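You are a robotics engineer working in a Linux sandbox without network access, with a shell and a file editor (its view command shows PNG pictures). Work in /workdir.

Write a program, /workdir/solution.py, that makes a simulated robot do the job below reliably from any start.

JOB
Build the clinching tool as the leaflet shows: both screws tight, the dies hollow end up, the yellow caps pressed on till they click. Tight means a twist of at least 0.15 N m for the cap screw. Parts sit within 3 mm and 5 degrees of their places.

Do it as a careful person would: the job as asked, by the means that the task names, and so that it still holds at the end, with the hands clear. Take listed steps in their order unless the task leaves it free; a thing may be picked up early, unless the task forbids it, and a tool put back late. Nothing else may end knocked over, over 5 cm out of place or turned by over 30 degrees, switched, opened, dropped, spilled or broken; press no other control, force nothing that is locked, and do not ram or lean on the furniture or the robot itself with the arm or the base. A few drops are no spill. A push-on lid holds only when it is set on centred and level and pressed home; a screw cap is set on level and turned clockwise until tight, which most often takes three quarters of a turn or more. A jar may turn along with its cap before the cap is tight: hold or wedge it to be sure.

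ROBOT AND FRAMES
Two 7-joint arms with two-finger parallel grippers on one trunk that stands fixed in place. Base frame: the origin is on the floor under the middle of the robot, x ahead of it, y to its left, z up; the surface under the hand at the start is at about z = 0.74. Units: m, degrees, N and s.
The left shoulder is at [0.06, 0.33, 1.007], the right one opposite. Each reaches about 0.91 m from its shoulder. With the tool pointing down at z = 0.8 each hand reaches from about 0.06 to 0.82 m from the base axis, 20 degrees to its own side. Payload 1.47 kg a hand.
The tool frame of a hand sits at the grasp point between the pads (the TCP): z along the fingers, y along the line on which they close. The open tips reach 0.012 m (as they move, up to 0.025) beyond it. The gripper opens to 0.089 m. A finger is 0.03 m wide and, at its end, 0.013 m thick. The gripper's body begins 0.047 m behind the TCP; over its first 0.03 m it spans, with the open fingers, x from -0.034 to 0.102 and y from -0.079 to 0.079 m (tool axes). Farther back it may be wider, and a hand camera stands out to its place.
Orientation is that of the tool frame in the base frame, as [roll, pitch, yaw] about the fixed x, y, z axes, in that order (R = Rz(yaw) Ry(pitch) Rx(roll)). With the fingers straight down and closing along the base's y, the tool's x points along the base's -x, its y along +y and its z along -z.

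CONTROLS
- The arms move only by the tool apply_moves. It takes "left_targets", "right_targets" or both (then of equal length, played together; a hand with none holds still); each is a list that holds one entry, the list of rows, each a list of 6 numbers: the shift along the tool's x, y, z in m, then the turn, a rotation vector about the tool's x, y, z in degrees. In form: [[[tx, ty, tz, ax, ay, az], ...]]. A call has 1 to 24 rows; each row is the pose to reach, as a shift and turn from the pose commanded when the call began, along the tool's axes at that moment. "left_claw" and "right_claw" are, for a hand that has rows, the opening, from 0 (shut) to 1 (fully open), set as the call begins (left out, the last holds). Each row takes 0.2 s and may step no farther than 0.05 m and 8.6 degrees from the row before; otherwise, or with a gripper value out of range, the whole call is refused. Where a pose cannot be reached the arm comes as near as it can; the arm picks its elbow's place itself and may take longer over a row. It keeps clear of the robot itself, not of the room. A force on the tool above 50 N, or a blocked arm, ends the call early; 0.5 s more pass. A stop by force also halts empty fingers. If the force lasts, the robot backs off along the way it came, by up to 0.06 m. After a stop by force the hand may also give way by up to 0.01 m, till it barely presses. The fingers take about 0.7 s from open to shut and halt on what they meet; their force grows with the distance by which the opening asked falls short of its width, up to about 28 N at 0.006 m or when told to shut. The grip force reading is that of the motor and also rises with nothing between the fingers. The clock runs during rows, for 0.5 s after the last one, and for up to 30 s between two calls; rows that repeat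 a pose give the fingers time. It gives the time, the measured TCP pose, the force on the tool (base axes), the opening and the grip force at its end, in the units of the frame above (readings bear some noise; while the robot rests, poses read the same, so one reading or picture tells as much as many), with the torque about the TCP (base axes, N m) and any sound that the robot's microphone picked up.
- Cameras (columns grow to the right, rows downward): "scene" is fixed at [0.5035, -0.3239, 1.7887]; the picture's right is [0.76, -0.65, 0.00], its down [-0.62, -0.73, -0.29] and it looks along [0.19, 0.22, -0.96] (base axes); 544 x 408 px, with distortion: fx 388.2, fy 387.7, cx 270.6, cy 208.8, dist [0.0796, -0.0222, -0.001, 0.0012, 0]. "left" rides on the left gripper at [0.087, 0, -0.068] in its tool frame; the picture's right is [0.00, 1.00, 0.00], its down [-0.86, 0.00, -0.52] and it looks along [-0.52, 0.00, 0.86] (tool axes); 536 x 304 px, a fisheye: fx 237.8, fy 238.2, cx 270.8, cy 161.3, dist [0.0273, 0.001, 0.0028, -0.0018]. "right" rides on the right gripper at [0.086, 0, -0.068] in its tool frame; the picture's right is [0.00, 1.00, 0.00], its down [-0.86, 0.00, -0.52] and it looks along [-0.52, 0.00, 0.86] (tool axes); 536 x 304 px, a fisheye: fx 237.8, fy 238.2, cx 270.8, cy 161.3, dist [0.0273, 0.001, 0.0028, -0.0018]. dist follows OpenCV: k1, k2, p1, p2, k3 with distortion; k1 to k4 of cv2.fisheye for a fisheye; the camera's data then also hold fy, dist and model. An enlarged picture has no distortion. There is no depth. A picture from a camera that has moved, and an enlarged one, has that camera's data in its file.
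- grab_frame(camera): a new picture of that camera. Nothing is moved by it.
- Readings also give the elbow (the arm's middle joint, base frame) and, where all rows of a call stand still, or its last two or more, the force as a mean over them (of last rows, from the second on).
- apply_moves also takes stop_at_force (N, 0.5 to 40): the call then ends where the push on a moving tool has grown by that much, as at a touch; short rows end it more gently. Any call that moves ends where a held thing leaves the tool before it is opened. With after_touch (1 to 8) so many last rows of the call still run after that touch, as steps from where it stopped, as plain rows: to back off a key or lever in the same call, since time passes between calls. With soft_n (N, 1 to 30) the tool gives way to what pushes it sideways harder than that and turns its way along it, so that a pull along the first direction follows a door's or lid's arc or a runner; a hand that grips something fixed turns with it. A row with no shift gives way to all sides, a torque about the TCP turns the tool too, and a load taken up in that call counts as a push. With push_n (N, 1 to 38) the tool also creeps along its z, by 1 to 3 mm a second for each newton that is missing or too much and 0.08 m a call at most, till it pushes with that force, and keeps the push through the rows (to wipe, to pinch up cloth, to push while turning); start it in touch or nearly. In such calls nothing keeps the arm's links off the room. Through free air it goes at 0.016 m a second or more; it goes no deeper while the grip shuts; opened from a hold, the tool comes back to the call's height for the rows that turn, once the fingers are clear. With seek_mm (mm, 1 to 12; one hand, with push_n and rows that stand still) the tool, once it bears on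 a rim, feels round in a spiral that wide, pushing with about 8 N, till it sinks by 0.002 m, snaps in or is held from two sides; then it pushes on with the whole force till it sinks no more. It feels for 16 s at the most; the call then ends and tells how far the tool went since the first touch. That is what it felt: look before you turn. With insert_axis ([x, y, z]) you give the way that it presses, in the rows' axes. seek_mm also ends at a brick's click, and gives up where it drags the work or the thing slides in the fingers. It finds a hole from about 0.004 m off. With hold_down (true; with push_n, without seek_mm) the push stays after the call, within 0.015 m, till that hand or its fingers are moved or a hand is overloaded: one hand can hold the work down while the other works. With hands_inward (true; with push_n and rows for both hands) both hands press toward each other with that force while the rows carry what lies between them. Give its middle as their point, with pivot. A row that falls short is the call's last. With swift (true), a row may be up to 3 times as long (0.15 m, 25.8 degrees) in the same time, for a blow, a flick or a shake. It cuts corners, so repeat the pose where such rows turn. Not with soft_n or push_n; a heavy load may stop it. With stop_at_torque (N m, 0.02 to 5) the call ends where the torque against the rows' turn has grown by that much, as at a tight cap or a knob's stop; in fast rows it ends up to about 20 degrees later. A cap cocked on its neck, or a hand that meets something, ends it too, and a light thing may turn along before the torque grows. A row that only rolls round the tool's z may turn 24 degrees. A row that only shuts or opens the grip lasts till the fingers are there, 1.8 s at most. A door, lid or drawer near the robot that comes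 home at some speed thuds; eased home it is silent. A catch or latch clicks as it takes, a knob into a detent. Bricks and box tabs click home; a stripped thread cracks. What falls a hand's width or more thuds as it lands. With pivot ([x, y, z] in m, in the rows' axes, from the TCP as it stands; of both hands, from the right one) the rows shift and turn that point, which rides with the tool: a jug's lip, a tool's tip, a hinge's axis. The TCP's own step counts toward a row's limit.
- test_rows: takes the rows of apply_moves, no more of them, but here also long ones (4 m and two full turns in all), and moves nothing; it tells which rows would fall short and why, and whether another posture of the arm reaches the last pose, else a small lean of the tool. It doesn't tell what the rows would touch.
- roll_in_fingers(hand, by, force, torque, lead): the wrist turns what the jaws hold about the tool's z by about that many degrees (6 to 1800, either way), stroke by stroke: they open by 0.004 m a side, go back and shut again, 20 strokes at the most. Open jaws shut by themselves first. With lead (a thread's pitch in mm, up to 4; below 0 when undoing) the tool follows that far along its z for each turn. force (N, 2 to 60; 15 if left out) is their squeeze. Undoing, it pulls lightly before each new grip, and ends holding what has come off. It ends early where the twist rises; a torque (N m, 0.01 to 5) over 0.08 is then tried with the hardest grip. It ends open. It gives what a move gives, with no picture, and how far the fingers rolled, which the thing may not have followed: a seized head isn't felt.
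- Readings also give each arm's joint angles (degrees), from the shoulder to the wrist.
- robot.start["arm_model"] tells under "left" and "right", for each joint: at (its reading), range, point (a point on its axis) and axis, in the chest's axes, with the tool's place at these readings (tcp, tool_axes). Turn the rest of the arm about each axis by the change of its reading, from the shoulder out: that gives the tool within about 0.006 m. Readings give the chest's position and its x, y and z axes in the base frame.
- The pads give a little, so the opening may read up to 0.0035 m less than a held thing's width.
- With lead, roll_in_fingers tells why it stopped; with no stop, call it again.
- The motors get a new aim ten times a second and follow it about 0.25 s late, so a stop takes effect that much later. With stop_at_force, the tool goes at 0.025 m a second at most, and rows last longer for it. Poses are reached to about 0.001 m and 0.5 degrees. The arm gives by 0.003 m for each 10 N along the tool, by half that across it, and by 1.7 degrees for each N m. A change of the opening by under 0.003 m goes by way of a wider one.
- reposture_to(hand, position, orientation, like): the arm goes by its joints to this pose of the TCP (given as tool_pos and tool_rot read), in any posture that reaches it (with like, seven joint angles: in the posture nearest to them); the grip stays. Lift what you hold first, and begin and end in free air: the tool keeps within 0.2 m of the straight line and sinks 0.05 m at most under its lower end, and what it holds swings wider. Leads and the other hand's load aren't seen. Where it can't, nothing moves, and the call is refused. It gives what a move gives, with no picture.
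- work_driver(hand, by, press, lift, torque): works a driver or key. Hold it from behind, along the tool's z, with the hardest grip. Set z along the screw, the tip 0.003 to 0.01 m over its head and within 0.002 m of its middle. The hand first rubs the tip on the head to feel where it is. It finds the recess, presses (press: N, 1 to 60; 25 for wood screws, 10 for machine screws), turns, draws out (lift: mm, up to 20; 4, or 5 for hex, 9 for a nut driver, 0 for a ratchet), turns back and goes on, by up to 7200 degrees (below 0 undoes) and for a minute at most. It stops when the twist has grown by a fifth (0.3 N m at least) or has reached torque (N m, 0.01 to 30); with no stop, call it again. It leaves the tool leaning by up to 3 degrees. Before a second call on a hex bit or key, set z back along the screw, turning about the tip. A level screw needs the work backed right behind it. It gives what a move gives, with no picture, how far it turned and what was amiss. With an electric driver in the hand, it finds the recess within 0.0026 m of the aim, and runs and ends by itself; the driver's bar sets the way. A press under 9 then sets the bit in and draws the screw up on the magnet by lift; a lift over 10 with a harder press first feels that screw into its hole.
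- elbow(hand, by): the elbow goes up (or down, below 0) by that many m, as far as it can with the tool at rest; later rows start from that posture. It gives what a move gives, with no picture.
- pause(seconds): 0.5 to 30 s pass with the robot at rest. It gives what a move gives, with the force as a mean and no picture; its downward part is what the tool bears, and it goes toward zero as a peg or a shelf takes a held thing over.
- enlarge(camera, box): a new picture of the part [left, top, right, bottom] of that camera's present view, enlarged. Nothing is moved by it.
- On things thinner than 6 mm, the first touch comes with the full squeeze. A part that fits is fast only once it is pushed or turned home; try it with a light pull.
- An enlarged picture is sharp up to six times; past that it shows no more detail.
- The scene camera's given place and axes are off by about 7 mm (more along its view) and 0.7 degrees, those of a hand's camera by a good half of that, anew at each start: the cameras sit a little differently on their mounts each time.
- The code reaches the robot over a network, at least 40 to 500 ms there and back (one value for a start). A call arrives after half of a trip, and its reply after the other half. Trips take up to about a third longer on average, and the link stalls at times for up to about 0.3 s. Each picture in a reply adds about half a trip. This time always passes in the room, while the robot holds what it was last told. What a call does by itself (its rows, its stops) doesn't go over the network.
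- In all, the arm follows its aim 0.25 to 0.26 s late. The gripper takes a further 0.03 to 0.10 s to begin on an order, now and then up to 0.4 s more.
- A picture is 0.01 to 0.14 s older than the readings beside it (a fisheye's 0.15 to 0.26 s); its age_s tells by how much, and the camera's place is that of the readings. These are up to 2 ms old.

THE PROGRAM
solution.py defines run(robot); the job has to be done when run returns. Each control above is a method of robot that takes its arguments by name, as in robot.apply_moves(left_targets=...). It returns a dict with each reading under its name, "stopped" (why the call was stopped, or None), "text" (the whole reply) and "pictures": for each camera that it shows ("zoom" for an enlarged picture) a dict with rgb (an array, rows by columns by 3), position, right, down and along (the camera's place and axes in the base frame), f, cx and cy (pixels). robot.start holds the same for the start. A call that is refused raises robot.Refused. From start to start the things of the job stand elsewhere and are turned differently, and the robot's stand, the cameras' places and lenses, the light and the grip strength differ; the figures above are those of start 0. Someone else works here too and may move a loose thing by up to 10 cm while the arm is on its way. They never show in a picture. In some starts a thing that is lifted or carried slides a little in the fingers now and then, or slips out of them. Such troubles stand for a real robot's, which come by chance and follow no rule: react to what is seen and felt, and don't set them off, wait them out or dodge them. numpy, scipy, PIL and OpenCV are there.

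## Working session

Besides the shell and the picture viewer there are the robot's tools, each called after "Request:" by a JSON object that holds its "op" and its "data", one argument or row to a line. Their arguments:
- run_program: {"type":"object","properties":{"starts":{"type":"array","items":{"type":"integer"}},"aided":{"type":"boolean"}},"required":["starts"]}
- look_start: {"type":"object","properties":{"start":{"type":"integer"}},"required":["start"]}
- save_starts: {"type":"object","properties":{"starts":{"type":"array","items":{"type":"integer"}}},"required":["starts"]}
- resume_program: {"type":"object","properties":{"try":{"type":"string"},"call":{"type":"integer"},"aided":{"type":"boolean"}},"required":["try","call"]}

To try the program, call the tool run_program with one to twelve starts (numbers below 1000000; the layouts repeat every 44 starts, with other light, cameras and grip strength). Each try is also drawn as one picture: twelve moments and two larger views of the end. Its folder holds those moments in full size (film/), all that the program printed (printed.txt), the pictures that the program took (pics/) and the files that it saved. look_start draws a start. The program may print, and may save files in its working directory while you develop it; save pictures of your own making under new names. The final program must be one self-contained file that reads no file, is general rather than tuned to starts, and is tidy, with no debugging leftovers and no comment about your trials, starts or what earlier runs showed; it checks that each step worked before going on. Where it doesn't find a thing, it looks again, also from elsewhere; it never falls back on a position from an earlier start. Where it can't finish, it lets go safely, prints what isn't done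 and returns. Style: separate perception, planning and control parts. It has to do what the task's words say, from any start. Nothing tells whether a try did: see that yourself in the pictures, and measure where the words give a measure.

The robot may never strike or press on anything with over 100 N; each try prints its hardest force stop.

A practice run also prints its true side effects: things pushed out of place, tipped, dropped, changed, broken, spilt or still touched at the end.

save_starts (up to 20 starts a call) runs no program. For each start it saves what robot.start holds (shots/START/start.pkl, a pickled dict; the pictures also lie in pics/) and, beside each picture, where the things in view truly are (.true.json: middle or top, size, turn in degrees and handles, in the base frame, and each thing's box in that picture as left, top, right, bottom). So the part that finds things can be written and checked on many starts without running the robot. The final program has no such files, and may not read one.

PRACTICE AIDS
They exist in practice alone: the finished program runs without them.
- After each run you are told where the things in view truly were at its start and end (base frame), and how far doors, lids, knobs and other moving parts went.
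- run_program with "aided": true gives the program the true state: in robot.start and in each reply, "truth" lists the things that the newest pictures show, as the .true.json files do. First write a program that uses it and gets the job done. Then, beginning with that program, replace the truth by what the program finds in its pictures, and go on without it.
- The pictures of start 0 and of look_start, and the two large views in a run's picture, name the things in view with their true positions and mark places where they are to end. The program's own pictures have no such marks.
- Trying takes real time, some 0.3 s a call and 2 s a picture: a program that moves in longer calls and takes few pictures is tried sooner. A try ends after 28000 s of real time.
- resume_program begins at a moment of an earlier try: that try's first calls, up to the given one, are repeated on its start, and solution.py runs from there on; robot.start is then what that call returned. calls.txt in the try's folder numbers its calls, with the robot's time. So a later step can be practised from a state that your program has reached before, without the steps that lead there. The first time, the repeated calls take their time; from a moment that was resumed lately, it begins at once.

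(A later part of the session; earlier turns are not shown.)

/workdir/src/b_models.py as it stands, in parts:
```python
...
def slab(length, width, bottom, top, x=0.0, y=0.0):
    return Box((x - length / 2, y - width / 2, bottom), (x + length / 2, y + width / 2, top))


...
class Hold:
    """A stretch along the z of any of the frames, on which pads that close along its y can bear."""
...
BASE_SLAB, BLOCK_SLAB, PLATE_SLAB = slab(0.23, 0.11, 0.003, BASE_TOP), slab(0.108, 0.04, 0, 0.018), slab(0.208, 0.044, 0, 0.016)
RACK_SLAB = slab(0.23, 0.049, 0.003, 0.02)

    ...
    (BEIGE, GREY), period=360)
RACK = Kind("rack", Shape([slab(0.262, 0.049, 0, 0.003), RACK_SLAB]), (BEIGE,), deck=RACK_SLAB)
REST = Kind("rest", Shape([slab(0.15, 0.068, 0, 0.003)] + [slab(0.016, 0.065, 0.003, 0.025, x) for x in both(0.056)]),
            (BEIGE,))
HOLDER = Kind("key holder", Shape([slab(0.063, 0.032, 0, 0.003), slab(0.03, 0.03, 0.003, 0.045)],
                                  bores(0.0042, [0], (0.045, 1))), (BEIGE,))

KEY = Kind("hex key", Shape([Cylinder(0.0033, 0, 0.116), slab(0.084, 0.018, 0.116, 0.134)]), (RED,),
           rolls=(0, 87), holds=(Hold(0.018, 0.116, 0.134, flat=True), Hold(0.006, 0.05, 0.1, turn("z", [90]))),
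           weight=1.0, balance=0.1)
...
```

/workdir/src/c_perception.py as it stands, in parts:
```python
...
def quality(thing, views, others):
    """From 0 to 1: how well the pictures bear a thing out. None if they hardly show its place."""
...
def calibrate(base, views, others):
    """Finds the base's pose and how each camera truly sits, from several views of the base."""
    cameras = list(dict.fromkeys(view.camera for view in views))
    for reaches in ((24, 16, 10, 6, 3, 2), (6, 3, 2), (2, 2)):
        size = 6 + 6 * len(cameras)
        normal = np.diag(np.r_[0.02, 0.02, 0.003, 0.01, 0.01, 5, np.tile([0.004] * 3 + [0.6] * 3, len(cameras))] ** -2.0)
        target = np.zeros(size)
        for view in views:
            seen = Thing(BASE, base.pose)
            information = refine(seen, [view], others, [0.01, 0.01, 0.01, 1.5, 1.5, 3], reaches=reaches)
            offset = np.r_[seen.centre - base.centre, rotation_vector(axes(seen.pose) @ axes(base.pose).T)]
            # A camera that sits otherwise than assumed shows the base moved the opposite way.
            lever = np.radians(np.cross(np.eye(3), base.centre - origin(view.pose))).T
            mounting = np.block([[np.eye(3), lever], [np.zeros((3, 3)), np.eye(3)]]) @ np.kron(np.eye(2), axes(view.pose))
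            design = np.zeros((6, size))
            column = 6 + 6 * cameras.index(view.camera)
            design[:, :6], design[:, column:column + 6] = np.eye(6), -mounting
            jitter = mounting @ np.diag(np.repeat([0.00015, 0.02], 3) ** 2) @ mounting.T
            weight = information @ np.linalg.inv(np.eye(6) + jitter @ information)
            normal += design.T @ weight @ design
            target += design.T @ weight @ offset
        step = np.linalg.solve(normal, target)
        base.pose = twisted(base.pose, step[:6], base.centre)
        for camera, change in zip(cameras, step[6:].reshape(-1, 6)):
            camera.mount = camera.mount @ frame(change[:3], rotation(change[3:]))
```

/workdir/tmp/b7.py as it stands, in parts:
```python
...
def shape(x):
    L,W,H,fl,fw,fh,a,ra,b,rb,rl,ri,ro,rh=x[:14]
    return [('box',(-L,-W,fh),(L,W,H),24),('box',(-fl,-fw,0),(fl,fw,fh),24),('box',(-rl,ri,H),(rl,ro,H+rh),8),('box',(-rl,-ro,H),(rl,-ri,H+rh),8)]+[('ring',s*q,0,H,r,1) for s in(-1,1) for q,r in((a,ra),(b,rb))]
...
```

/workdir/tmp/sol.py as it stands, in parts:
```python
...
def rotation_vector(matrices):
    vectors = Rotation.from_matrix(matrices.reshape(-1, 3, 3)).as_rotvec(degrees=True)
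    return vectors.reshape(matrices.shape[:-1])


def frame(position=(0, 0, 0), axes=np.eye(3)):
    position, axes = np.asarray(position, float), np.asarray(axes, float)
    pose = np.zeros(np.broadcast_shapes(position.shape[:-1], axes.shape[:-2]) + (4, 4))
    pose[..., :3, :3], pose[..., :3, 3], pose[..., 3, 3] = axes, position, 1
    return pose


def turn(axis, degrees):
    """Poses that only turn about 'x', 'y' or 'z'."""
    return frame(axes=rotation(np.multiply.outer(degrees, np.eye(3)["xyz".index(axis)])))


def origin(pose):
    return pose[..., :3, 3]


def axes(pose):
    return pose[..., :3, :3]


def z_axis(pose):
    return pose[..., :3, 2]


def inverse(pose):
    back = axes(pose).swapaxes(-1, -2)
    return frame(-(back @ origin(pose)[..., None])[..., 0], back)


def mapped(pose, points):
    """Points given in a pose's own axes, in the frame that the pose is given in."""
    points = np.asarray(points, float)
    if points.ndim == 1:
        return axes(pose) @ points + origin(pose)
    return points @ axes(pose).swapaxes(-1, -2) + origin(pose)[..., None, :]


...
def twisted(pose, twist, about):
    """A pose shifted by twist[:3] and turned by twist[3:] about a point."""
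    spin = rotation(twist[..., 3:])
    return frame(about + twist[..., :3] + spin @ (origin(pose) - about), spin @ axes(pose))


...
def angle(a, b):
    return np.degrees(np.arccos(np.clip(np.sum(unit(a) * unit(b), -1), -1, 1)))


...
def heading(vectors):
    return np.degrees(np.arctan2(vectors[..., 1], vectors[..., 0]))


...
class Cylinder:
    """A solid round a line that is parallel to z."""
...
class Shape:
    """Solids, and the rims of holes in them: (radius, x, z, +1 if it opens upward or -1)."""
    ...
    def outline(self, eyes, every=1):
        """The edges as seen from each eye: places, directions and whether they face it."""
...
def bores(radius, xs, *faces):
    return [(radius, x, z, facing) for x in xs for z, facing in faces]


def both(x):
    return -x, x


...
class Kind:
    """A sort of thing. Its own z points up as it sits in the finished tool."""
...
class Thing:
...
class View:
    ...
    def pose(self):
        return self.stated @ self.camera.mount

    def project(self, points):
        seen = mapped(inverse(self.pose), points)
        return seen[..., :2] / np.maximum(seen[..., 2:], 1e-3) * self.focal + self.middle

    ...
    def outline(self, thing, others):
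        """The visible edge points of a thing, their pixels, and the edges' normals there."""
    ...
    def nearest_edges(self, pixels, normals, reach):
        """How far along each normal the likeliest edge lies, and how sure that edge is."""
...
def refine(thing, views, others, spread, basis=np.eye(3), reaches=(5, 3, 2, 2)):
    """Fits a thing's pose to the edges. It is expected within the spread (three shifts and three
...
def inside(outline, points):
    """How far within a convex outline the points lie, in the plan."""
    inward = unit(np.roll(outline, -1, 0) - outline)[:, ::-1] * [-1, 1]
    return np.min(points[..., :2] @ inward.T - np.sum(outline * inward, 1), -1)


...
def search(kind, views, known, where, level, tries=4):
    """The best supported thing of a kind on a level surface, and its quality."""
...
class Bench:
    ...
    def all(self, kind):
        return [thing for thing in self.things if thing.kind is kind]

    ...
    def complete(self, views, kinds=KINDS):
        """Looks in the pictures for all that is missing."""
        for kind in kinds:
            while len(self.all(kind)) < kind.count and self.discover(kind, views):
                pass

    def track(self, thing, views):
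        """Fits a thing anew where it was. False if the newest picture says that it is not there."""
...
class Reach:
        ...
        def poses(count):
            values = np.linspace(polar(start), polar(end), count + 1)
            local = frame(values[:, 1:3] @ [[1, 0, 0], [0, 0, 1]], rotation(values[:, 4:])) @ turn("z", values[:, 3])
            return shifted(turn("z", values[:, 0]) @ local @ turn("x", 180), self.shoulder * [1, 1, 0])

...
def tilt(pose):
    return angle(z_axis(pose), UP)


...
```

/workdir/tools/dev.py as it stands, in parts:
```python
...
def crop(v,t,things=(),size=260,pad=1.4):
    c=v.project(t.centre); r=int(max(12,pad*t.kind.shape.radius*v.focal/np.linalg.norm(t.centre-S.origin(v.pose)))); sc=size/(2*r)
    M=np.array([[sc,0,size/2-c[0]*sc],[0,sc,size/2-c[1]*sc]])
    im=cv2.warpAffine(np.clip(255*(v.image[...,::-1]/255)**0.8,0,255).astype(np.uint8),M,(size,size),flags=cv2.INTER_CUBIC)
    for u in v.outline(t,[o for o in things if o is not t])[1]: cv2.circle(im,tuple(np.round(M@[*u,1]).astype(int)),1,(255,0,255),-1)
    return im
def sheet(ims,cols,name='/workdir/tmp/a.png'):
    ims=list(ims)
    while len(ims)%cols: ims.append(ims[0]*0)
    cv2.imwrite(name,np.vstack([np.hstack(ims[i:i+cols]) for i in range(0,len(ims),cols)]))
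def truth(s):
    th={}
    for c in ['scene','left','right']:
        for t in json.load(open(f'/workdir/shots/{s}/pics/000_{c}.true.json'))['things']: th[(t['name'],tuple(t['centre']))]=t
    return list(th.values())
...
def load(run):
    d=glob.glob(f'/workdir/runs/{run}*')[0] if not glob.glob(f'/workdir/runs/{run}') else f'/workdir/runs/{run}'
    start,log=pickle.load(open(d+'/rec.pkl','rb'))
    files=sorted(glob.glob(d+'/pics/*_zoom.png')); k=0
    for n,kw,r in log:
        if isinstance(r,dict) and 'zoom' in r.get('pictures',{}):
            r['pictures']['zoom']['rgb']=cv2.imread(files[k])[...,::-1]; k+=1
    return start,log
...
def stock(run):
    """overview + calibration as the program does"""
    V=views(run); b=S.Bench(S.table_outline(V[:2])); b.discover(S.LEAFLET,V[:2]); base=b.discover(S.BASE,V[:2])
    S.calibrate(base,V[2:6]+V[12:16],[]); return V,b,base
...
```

View /workdir/tmp/a.png

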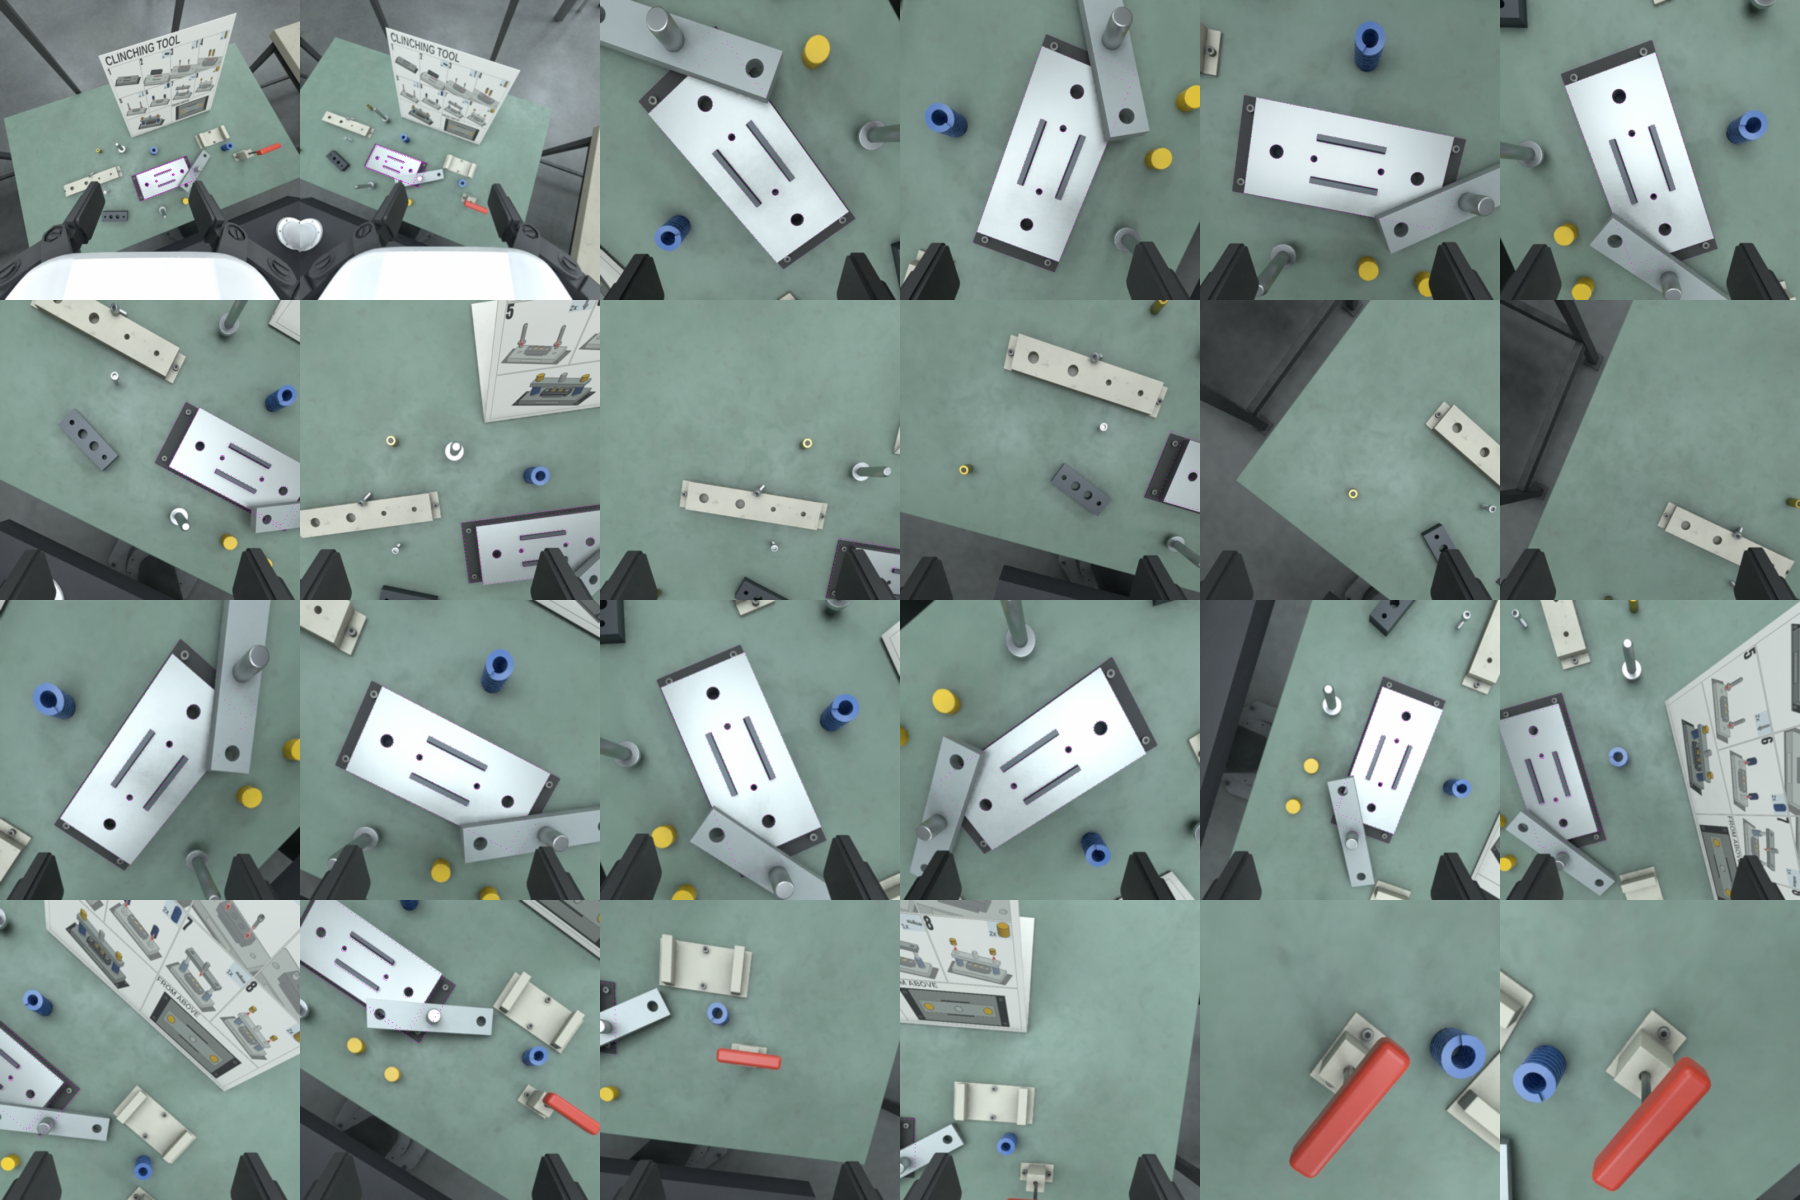

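```bash
cd /workdir; cat > tmp/t1.py <<'E'
exec(open('/workdir/tools/dev.py').read())
V,b,base=stock('016_start13')
ims=[]
for k,vs in((S.KEY,V[22:25]),(S.HOLDER,V[22:25]),(S.REST,V[25:28]),(S.RACK,V[28:31])):
    t=time.time(); q,th=S.search(k,vs,b.things,lambda s:S.inside(b.outline,s)>0,0.74); print(k.name,q,time.time()-t,S.origin(th.pose)-S.origin(base.pose),S.heading(th.pose[:3,0]),S.tilt(th.pose))
    b.things.append(th)
    ims+=[crop(v,th,b.things,440,1.1) for v in vs]
sheet(ims,3)
E
python3 tmp/t1.py
```

```text
hex key 0.40714732 0.5846047401428223 [-0.0441 -0.3861 -0.0007] 89.14480060222931 5.939653222228564
key holder 0.5609848 1.2260768413543701 [ 0.0821 -0.3351  0.0001] 89.25399148235606 0.00011459665254114654
rest 0.68333185 0.7352607250213623 [ 0.1004 -0.29    0.0001] 89.27924907543616 0.00011474285828683126
rack 0.64112467 1.1351749897003174 [0.0999 0.3143 0.0001] 89.14696736010822 0.00011460619338392394
```

View /workdir/tmp/a.png

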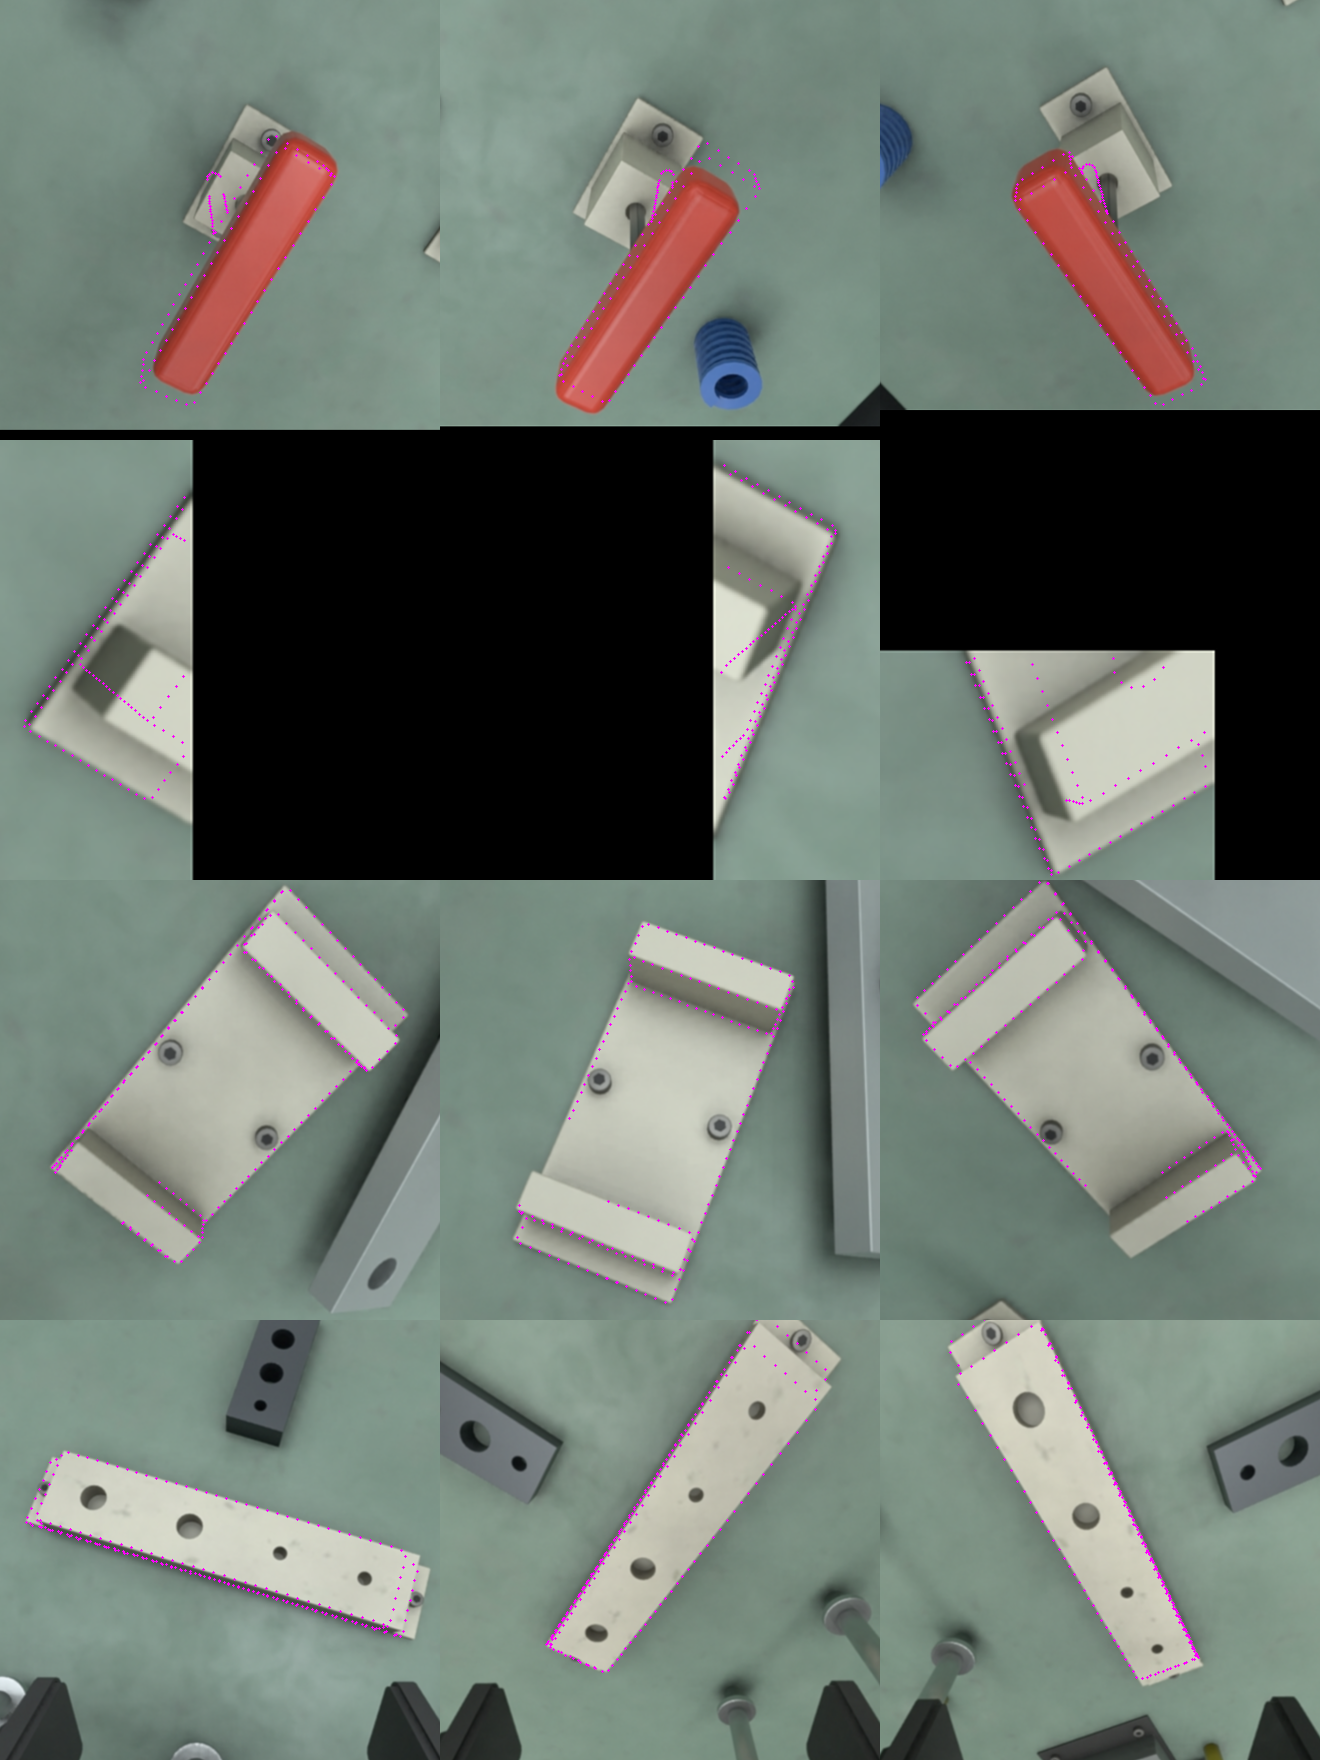

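```bash
cd /workdir; cat > tools/dimfit.py <<'E'
from scipy.optimize import least_squares
def dimfit(make,p0,scenes,free,reaches=(8,5,3,2,2),sig=0.003):
    """scenes: list of (pose,views,others); make(p)->Shape ; free: 6 spreads"""
    p=np.array(p0,float); poses=[s[0] for s in scenes]
    for reach in reaches:
        kind=S.Kind('x',make(p),(0,)); rows=[]; off=[]; sure=[]
        kinds=[S.Kind('x',make(p+1e-6*e),(0,)) for e in np.eye(len(p))]
        n=len(p)+6*len(scenes)
        for si,(_,vs,others) in enumerate(scenes):
            th=S.Thing(kind,poses[si])
            for v in vs:
                pts,pix,nor=v.outline(th,others)
                if not len(pts): continue
                eye=S.mapped(S.inverse(th.pose),S.origin(v.pose))[None]
                allp=S.mapped(th.pose,kind.shape.outline(eye)[0][0])
                idx=S.cKDTree(allp).query(pts)[1]
                J=np.zeros((len(pts),n))
                for k,kk in enumerate(kinds):
                    q=S.mapped(th.pose,kk.shape.outline(eye)[0][0])
                    if len(q)==len(allp): J[:,k]=np.sum((v.project(q[idx])-pix)*nor,1)/1e-6
                for k in range(6):
                    e=np.eye(6)[k]*(1e-6 if k<3 else 1e-4)
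                    q=S.mapped(S.twisted(th.pose,e,th.centre)@S.inverse(th.pose),pts)
                    J[:,len(p)+6*si+k]=np.sum((v.project(q)-pix)*nor,1)/e[k]
                o,s=v.nearest_edges(pix,nor,reach); rows.append(J); off.append(o); sure.append(s)
        J,o,s=map(np.concatenate,(rows,off,sure)); step=np.zeros(n)
        prior=np.diag(np.r_[[sig]*len(p),np.tile(free,len(scenes))]**-2.0)
        for sc in np.array([3,2,1,1])*max(0.35,reach/6):
            w=s/(1+((o-J@step)/sc)**2); step=np.linalg.solve(J.T@(J*w[:,None])+prior,J.T@(w*o))
        p+=step[:len(p)]
        for si in range(len(scenes)): poses[si]=S.twisted(poses[si],step[len(p)+6*si:][:6],S.Thing(kind,poses[si]).centre)
    return p,[S.Thing(S.Kind('x',make(p),(0,)),q) for q in poses]
E
cat > tmp/t1.py <<'E'
exec(open('/workdir/tools/dev.py').read()); exec(open('/workdir/tools/dimfit.py').read())
print([t for t in truth(13) if 'key' in t['name']])
D=[stock('016_start%d'%s) for s in(13,1,7)]
at=lambda base,x,y,z=0,yaw=90:S.frame(S.origin(base.pose)*[1,1,0]+[x,y,0.74+z])@S.turn('z',yaw)
flat=[0.005,0.005,1e-6,1e-4,1e-4,3]
sl=S.slab
p,K=dimfit(lambda p:S.Shape([S.Cylinder(p[0],0,p[3]),sl(p[1],p[2],p[3],p[4])]),[0.0033,0.082,0.017,0.119,0.135],[(at(b,-0.03,-0.382,0.003),V[22:25],[]) for V,_,b in D],[0.005,0.005,1e-6,2,2,3],(14,10,8,5,3,3))
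print('key',p,[(S.origin(k.pose)-S.origin(d[2].pose),S.tilt(k.pose)) for k,d in zip(K,D)])
p,H=dimfit(lambda p:S.Shape([sl(p[0],p[1],0,p[5]),sl(p[2],p[3],p[5],p[4])],S.bores(p[6],[0],(p[4],1))),[0.063,0.032,0.03,0.03,0.045,0.003,0.0042],[(at(d[2],-0.03,-0.382),d[0][22:25],[k]) for d,k in zip(D,K)],flat,(14,10,8,5,3,2,2))
print('holder',p,[(S.origin(k.pose)-S.origin(d[2].pose)) for k,d in zip(H,D)])
p,R=dimfit(lambda p:S.Shape([sl(p[0],p[1],0,p[5]),sl(p[2],p[3],p[5],p[4])]),[0.272,0.049,0.24,0.049,0.02,0.003],[(at(d[2],0.1,0.31),d[0][28:31],[]) for d in D],flat)
print('rack',p,[(S.origin(k.pose)-S.origin(d[2].pose)) for k,d in zip(R,D)])
p,T=dimfit(lambda p:S.Shape([sl(p[0],p[1],0,p[5])]+[sl(p[2],p[3],p[5],p[4],x) for x in S.both(p[6])]),[0.15,0.068,0.016,0.065,0.025,0.003,0.056],[(at(d[2],0.1,-0.29),d[0][25:28],[]) for d in D],flat)
print('rest',p,[(S.origin(k.pose)-S.origin(d[2].pose)) for k,d in zip(T,D)])
V=D[0][0]
sheet([crop(v,K[0],[H[0]],440,1.1) for v in V[22:25]]+[crop(v,H[0],[K[0]],440,1.1) for v in V[22:25]]+[crop(v,R[0],[],440,1.1) for v in V[28:31]],3)
E
python3 tmp/t1.py
```

```text
[{'name': 't-handle hex key', 'centre': [0.39, -0.332, 0.811], 'size': [0.084, 0.018, 0.134], 'yaw': -90.0, 'tilt': 1, 'foot_top_z': [0.743, 0.879], 'box': [74, 70, 148, 104]}]
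key [0.0031 0.0822 0.0174 0.117  0.1312] [(array([-0.0296, -0.3803,  0.0031]), np.float64(1.0482889099936548)), (array([-0.0301, -0.3812,  0.0033]), np.float64(0.8249837673895458)), (array([-0.0299, -0.3809,  0.0041]), np.float64(0.8700134399008734))]
holder [0.0633 0.0351 0.0317 0.0316 0.0495 0.0031 0.0042] [array([-0.0299, -0.38  ,  0.0001]), array([-0.0298, -0.3802,  0.0003]), array([-0.0301, -0.3801,  0.0011])]
rack [0.2621 0.0443 0.2396 0.05   0.0179 0.0178] [array([0.1003, 0.31  , 0.0001]), array([0.1001, 0.3097, 0.0003]), array([0.1001, 0.31  , 0.0011])]
rest [0.1491 0.0692 0.0154 0.0654 0.0256 0.0037 0.0559] [array([ 0.1   , -0.29  ,  0.0001]), array([ 0.1003, -0.29  ,  0.0003]), array([ 0.0999, -0.2902,  0.0011])]
```

View /workdir/tmp/a.png

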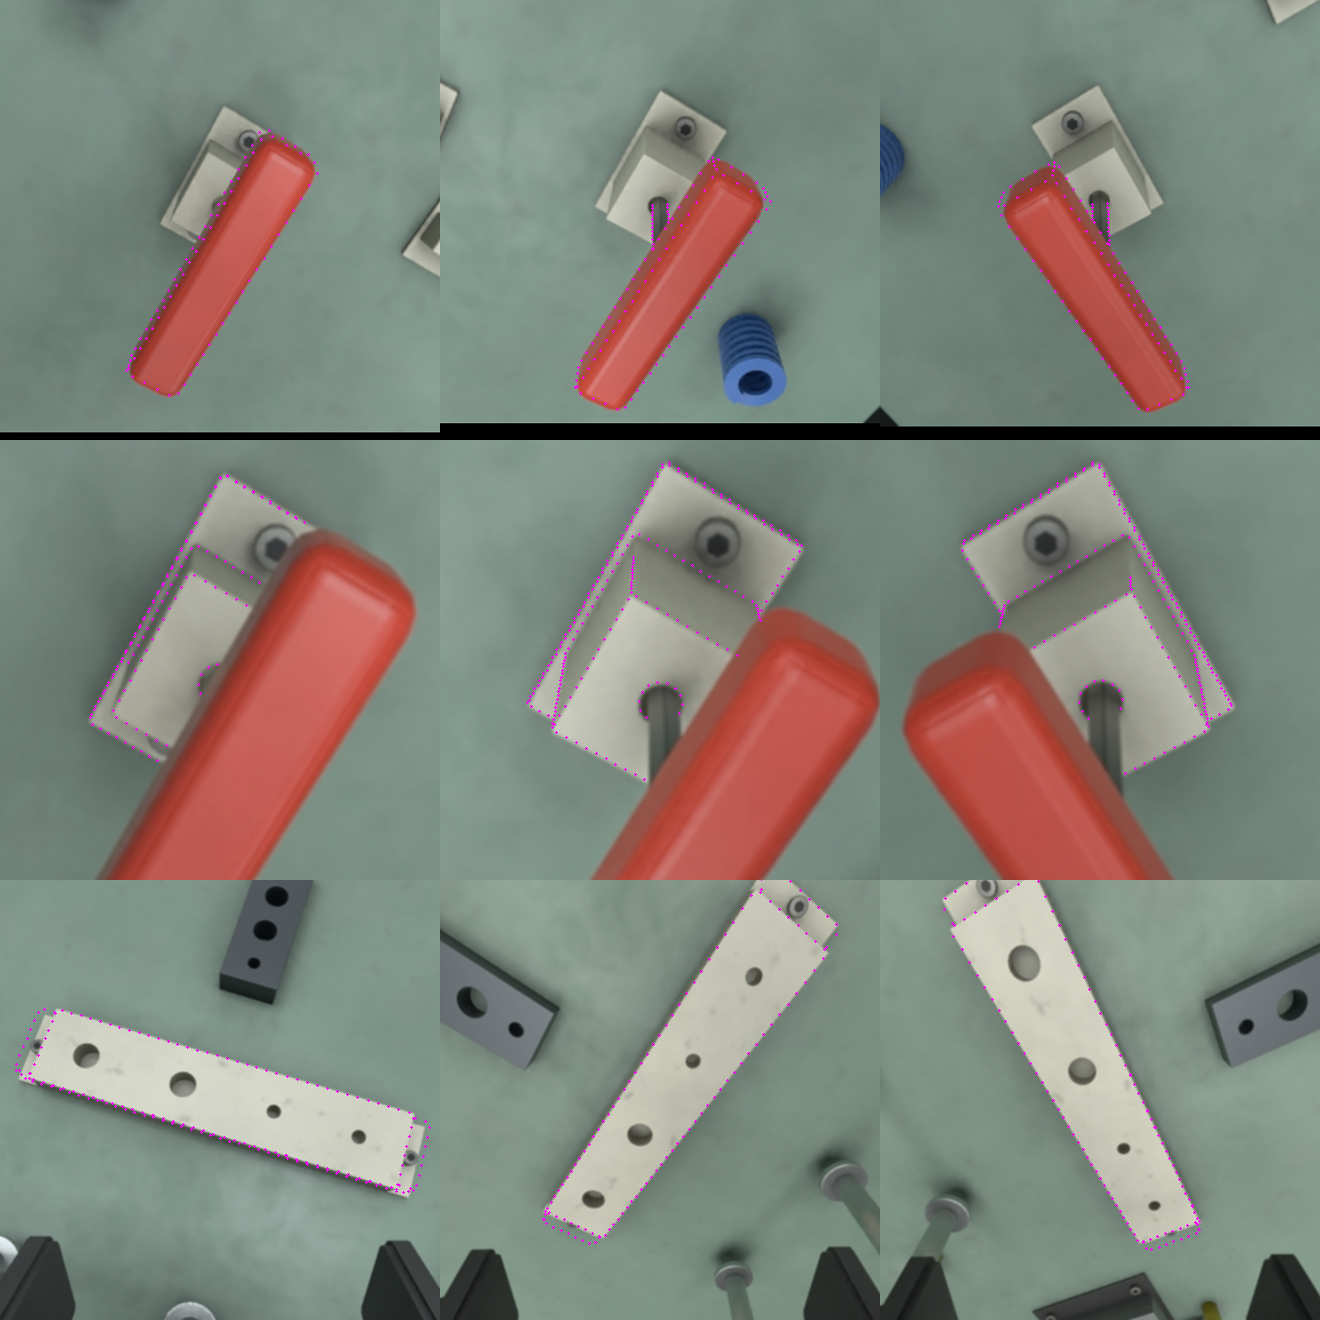

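```bash
cd /workdir; python3 - <<'E'
s=open('src/b_models.py').read()
s=s.replace('RACK_SLAB = slab(0.23, 0.049, 0.003, 0.02)','RACK_SLAB = slab(0.24, 0.05, 0.003, 0.018)')
s=s.replace('slab(0.262, 0.049, 0, 0.003), RACK_SLAB','slab(0.272, 0.046, 0, 0.003), RACK_SLAB')
s=s.replace('slab(0.15, 0.068, 0, 0.003)] + [slab(0.016, 0.065, 0.003, 0.025, x)','slab(0.149, 0.069, 0, 0.0037)] + [slab(0.0155, 0.0655, 0.0037, 0.0256, x)')
s=s.replace('''Shape([slab(0.063, 0.032, 0, 0.003), slab(0.03, 0.03, 0.003, 0.045)],
                                  bores(0.0042, [0], (0.045, 1)))''','''Shape([slab(0.0635, 0.0353, 0, 0.003), slab(0.0318, 0.0318, 0.003, 0.0495)],
                                  bores(0.0042, [0], (0.0495, 1)))''')
s=s.replace('Cylinder(0.0033, 0, 0.116), slab(0.084, 0.018, 0.116, 0.134)','Cylinder(0.0032, 0, 0.1175), slab(0.082, 0.017, 0.1175, 0.1325)')
s=s.replace('Hold(0.018, 0.116, 0.134, flat=True)','Hold(0.018, 0.118, 0.133, flat=True)')
open('src/b_models.py','w').write(s)
s=open('src/c_perception.py').read()
s=s.replace('np.r_[0.02, 0.02, 0.003, 0.01, 0.01, 5,','np.r_[0.02, 0.02, 0.00002, 0.01, 0.01, 5,')
open('src/c_perception.py','w').write(s)
E
cat >> tools/dev.py <<'E'
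NAMES={'die block':'die block','clinch die':'die','guide pillar':'pillar','die spring':'spring','punch plate':'punch plate','cap screw':'cap screw','stop cap':'yellow cap','t-handle hex key':'hex key'}
def compare(things,tr,qs=None):
    out=[]
    for t in things:
        if not t.kind.holds: continue
        c=[x for x in tr if NAMES.get(x['name'])==t.kind.name]
        x=min(c,key=lambda x:np.linalg.norm(t.centre-x['centre'])); e=(t.centre-x['centre'])*1000
        out.append('%s %s%.1f%s T%.0f/%d'%(t.kind.name.split()[-1][:5],'' if qs is None else 'q%.2f '%qs[id(t)],np.linalg.norm(e),'!!' if np.linalg.norm(e)>4 else '',S.tilt(t.pose),x['tilt']))
    return ' | '.join(out)
E
cat > tmp/t2.py <<'E'
exec(open('/workdir/tools/dev.py').read())
for run in sys.argv[1:]:
    s=int(run.split('start')[1]); V,b,base=stock(run); vs=V[2:22]
    t=time.time(); b.track(b.all(S.LEAFLET)[0],V[:2]); tm=[]
    for k in S.KINDS:
        t0=time.time(); b.complete(vs,[k]); tm.append(round(time.time()-t0,1))
    qs={id(t):S.quality(t,vs,b.others(t)) or 0 for t in b.things}
    print(run,len(b.things),'t',tm,[(t.kind.name,round(float(qs[id(t)]),2)) for t in b.things if not t.kind.holds])
    print('   ',compare(b.things,truth(s),qs))
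E
python3 tmp/t2.py 016_start0 016_start1 & python3 tmp/t2.py 016_start13 016_start7; wait
```

```text
016_start0 14 t [4.8, 2.1, 1.3, 2.0, 27.4, 18.2, 6.9, 25.9, 6.7, 20.2, 23.3] [('leaflet', 0.36), ('base', 0.61), ('rack', 0.36), ('rest', 0.49), ('key holder', 0.43)]
    key q0.38 19.6!! T17/1 | plate q0.55 4.0 T0/0 | block q0.49 260.6!! T65/0 | sprin q0.66 3.7 T0/0 | sprin q0.54 5.0!! T0/0 | pilla q0.46 238.2!! T3/0 | cap q0.60 4.9!! T0/0 | cap q0.56 5.1!! T0/0 | die q0.54 4.3!! T0/0
016_start1 17 t [3.9, 1.7, 0.8, 1.3, 23.3, 12.0, 3.7, 25.9, 7.4, 4.2, 54.6] [('leaflet', 0.68), ('base', 0.79), ('rack', 0.62), ('rest', 0.69), ('key holder', 0.72)]
    key q0.57 11.9!! T9/1 | plate q0.68 1.9 T11/12 | block q0.67 1.3 T0/0 | sprin q0.75 1.0 T0/0 | sprin q0.73 1.3 T0/0 | pilla q0.44 717.9!! T16/0 | cap q0.81 1.2 T0/0 | cap q0.71 1.7 T0/0 | die q0.75 0.9 T0/0 | die q0.64 2.0 T0/0 | screw q0.47 1.4 T0/0 | screw q0.46 2.6 T30/33
016_start13 16 t [4.4, 2.4, 1.2, 1.5, 29.9, 14.6, 4.3, 16.5, 12.9, 12.1, 77.3] [('leaflet', 0.54), ('base', 0.68), ('rack', 0.49), ('rest', 0.54), ('key holder', 0.63)]
    key q0.45 6.7!! T4/1 | plate q0.42 1.9 T35/36 | block q0.64 0.8 T0/0 | sprin q0.72 1.8 T0/0 | sprin q0.58 3.6 T0/0 | cap q0.71 1.9 T0/0 | cap q0.61 3.1 T0/0 | die q0.68 2.3 T0/0 | die q0.51 4.0!! T180/0 | screw q0.48 9.6!! T102/82 | screw q0.39 13.2!! T102/81
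016_start7 17 t [3.4, 2.0, 1.0, 1.5, 21.9, 11.0, 5.1, 22.1, 5.0, 4.3, 26.9] [('leaflet', 0.65), ('base', 0.9), ('rack', 0.84), ('rest', 0.84), ('key holder', 0.8)]
    key q0.49 9.8!! T9/1 | plate q0.85 1.0 T41/41 | block q0.83 0.6 T0/0 | sprin q0.88 0.5 T0/0 | sprin q0.82 0.8 T0/0 | pilla q0.78 0.7 T0/0 | cap q0.86 0.9 T0/0 | cap q0.83 1.0 T0/0 | die q0.89 0.7 T0/0 | die q0.73 2.8 T10/0 | screw q0.72 1.1 T0/0 | screw q0.71 1.1 T0/0
```

```bash
cd /workdir; cat > tmp/t1.py <<'E'
exec(open('/workdir/tools/dev.py').read())
for run in('016_start0','016_start13'):
    V,b,base=stock(run)
    print(S.origin(base.pose),{v.h:(S.origin(v.camera.mount)*1000).round(1).tolist()+S.rotation_vector(S.axes(v.camera.mount)).round(2).tolist() for v in V})
    st,log=load(run)
    for i,v in enumerate(V[2:22]):
        q=S.quality(base,[v],[])
        if q is None: continue
        t=S.Thing(S.BASE,base.pose); S.refine(t,[v],[],[0.01,0.01,1e-6,1e-4,1e-4,3],reaches=(10,6,3,2))
        p=log[v.call-1][2]['pictures']['zoom']
        print(i+2,v.h,round(float(q),2),round(float(S.quality(t,[v],[])),2),((S.origin(t.pose)-S.origin(base.pose))*1000).round(1),'cam',S.origin(v.pose).round(2),'lean %.0f'%S.angle(S.z_axis(v.tool),-S.UP),'axes in tool',S.rotation_vector(S.axes(S.inverse(v.tool)@v.stated)).round(2),p['age_s'])
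E
python3 tmp/t1.py
```

```text
[ 0.72   -0.1503  0.74  ] {'left': [-4.8, 2.8, 0.3, -0.5, -0.23, 1.19], 'right': [-5.8, -1.1, -1.5, -0.49, -0.01, 1.85]}
2 left 0.9 0.91 [-0.4  0.4  0. ] cam [ 0.71 -0.07  1.02] lean 40 axes in tool [-24.46 -24.44  87.46] 0.236
3 left 0.94 0.94 [ 0.1  0.1 -0. ] cam [ 0.72 -0.15  1.03] lean 24 axes in tool [-24.37 -24.44  87.49] 0.239
4 left 0.86 0.86 [-0.   0.2  0. ] cam [ 0.64 -0.13  1.02] lean 40 axes in tool [-24.41 -24.5   87.59] 0.233
5 left 0.9 0.94 [ 0.5 -0.1  0. ] cam [ 0.71 -0.16  1.03] lean 24 axes in tool [-24.4 -24.5  87.5] 0.221
6 left 0.13 0.93 [-4.7 -2.8  0. ] cam [0.64 0.   1.18] lean 24 axes in tool [-24.45 -24.41  87.5 ] 0.236
7 left 0.16 0.9 [-4.2  4.2  0. ] cam [0.77 0.05 1.16] lean 40 axes in tool [-24.39 -24.48  87.5 ] 0.222
9 left 0.02 0.88 [-8.2 -2.7  0. ] cam [0.64 0.18 1.18] lean 24 axes in tool [-24.44 -24.49  87.56] 0.207
12 right 0.78 0.85 [-0.1  0.7  0. ] cam [ 0.7  -0.27  1.02] lean 0 axes in tool [-24.5  -24.33  87.54] 0.261
13 right 0.96 0.97 [-0.   0.1 -0. ] cam [ 0.71 -0.16  1.03] lean 24 axes in tool [-24.32 -24.47  87.49] 0.235
14 right 0.91 0.87 [-0.3  0.   0. ] cam [ 0.65 -0.21  1.02] lean 40 axes in tool [-24.32 -24.43  87.59] 0.25
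15 right 0.94 0.93 [ 0.3 -0.2 -0. ] cam [ 0.72 -0.17  1.04] lean 24 axes in tool [-24.36 -24.4   87.52] 0.248
16 right 0.55 0.91 [ 0.8 -3.1  0. ] cam [ 0.64 -0.2   1.18] lean 24 axes in tool [-24.28 -24.43  87.57] 0.246
17 right 0.49 0.9 [-0.6  3.9  0. ] cam [ 0.82 -0.2   1.17] lean 32 axes in tool [-24.39 -24.47  87.51] 0.261
18 right 0.06 0.82 [4.4 4.2 0. ] cam [ 0.82 -0.36  1.18] lean 32 axes in tool [-24.34 -24.52  87.47] 0.248
19 right 0.14 0.9 [ 4.3 -2.6 -0. ] cam [ 0.64 -0.37  1.18] lean 24 axes in tool [-24.38 -24.51  87.51] 0.23
[0.42   0.0497 0.74  ] {'left': [-0.2, -6.1, 2.4, -0.06, -0.24, 1.26], 'right': [-0.6, 1.9, 0.7, 0.23, -0.09, 0.18]}
2 left 0.91 0.91 [-0.   0.1  0. ] cam [0.39 0.03 1.03] lean 16 axes in tool [-24.32 -24.43  87.52] 0.219
3 left 0.9 0.9 [0.1 0.1 0. ] cam [0.43 0.02 1.03] lean 16 axes in tool [-24.37 -24.36  87.55] 0.232
4 left 0.97 0.97 [-0. -0.  0.] cam [0.41 0.05 1.03] lean 24 axes in tool [-24.42 -24.39  87.53] 0.22
5 left 0.94 0.95 [0. 0. 0.] cam [0.41 0.05 1.03] lean 24 axes in tool [-24.47 -24.41  87.56] 0.235
6 left 0.27 0.96 [-2.6 -0.7  0. ] cam [0.34 0.2  1.18] lean 24 axes in tool [-24.37 -24.36  87.54] 0.248
7 left 0.22 0.86 [-1.8  2.6  0. ] cam [0.57 0.21 1.18] lean 24 axes in tool [-24.41 -24.38  87.54] 0.225
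8 left 0.2 0.86 [-4.7  3.  -0. ] cam [0.57 0.38 1.18] lean 24 axes in tool [-24.37 -24.36  87.54] 0.247
9 left 0.61 0.87 [-5.1 -0.2 -0. ] cam [0.39 0.39 1.18] lean 16 axes in tool [-24.39 -24.38  87.56] 0.226
12 right 0.89 0.89 [-0. -0.  0.] cam [0.43 0.03 1.03] lean 16 axes in tool [-24.39 -24.32  87.53] 0.242
13 right 0.92 0.92 [-0.   0.1  0. ] cam [0.4  0.05 1.04] lean 24 axes in tool [-24.39 -24.31  87.53] 0.228
14 right 0.94 0.96 [ 0.3 -0.2  0. ] cam [ 0.41 -0.    1.03] lean 32 axes in tool [-24.42 -24.4   87.49] 0.233
15 right 0.88 0.91 [-0.3 -0.1 -0. ] cam [0.43 0.04 1.03] lean 24 axes in tool [-24.44 -24.41  87.59] 0.231
16 right 0.89 0.92 [ 0.6 -1.1  0. ] cam [0.35 0.   1.18] lean 24 axes in tool [-24.46 -24.43  87.54] 0.227
17 right 0.58 0.89 [0.5 2.3 0. ] cam [0.58 0.   1.17] lean 24 axes in tool [-24.43 -24.46  87.47] 0.229
18 right 0.18 0.78 [3.6 2.5 0. ] cam [ 0.57 -0.17  1.18] lean 24 axes in tool [-24.37 -24.42  87.51] 0.225
19 right 0.18 0.91 [ 3.2 -1.2  0. ] cam [ 0.34 -0.18  1.18] lean 24 axes in tool [-24.44 -24.44  87.51] 0.228
20 right 0.37 0.77 [ 5.8 -1.2 -0. ] cam [ 0.38 -0.31  1.18] lean 16 axes in tool [-24.41 -24.38  87.47] 0.227
```

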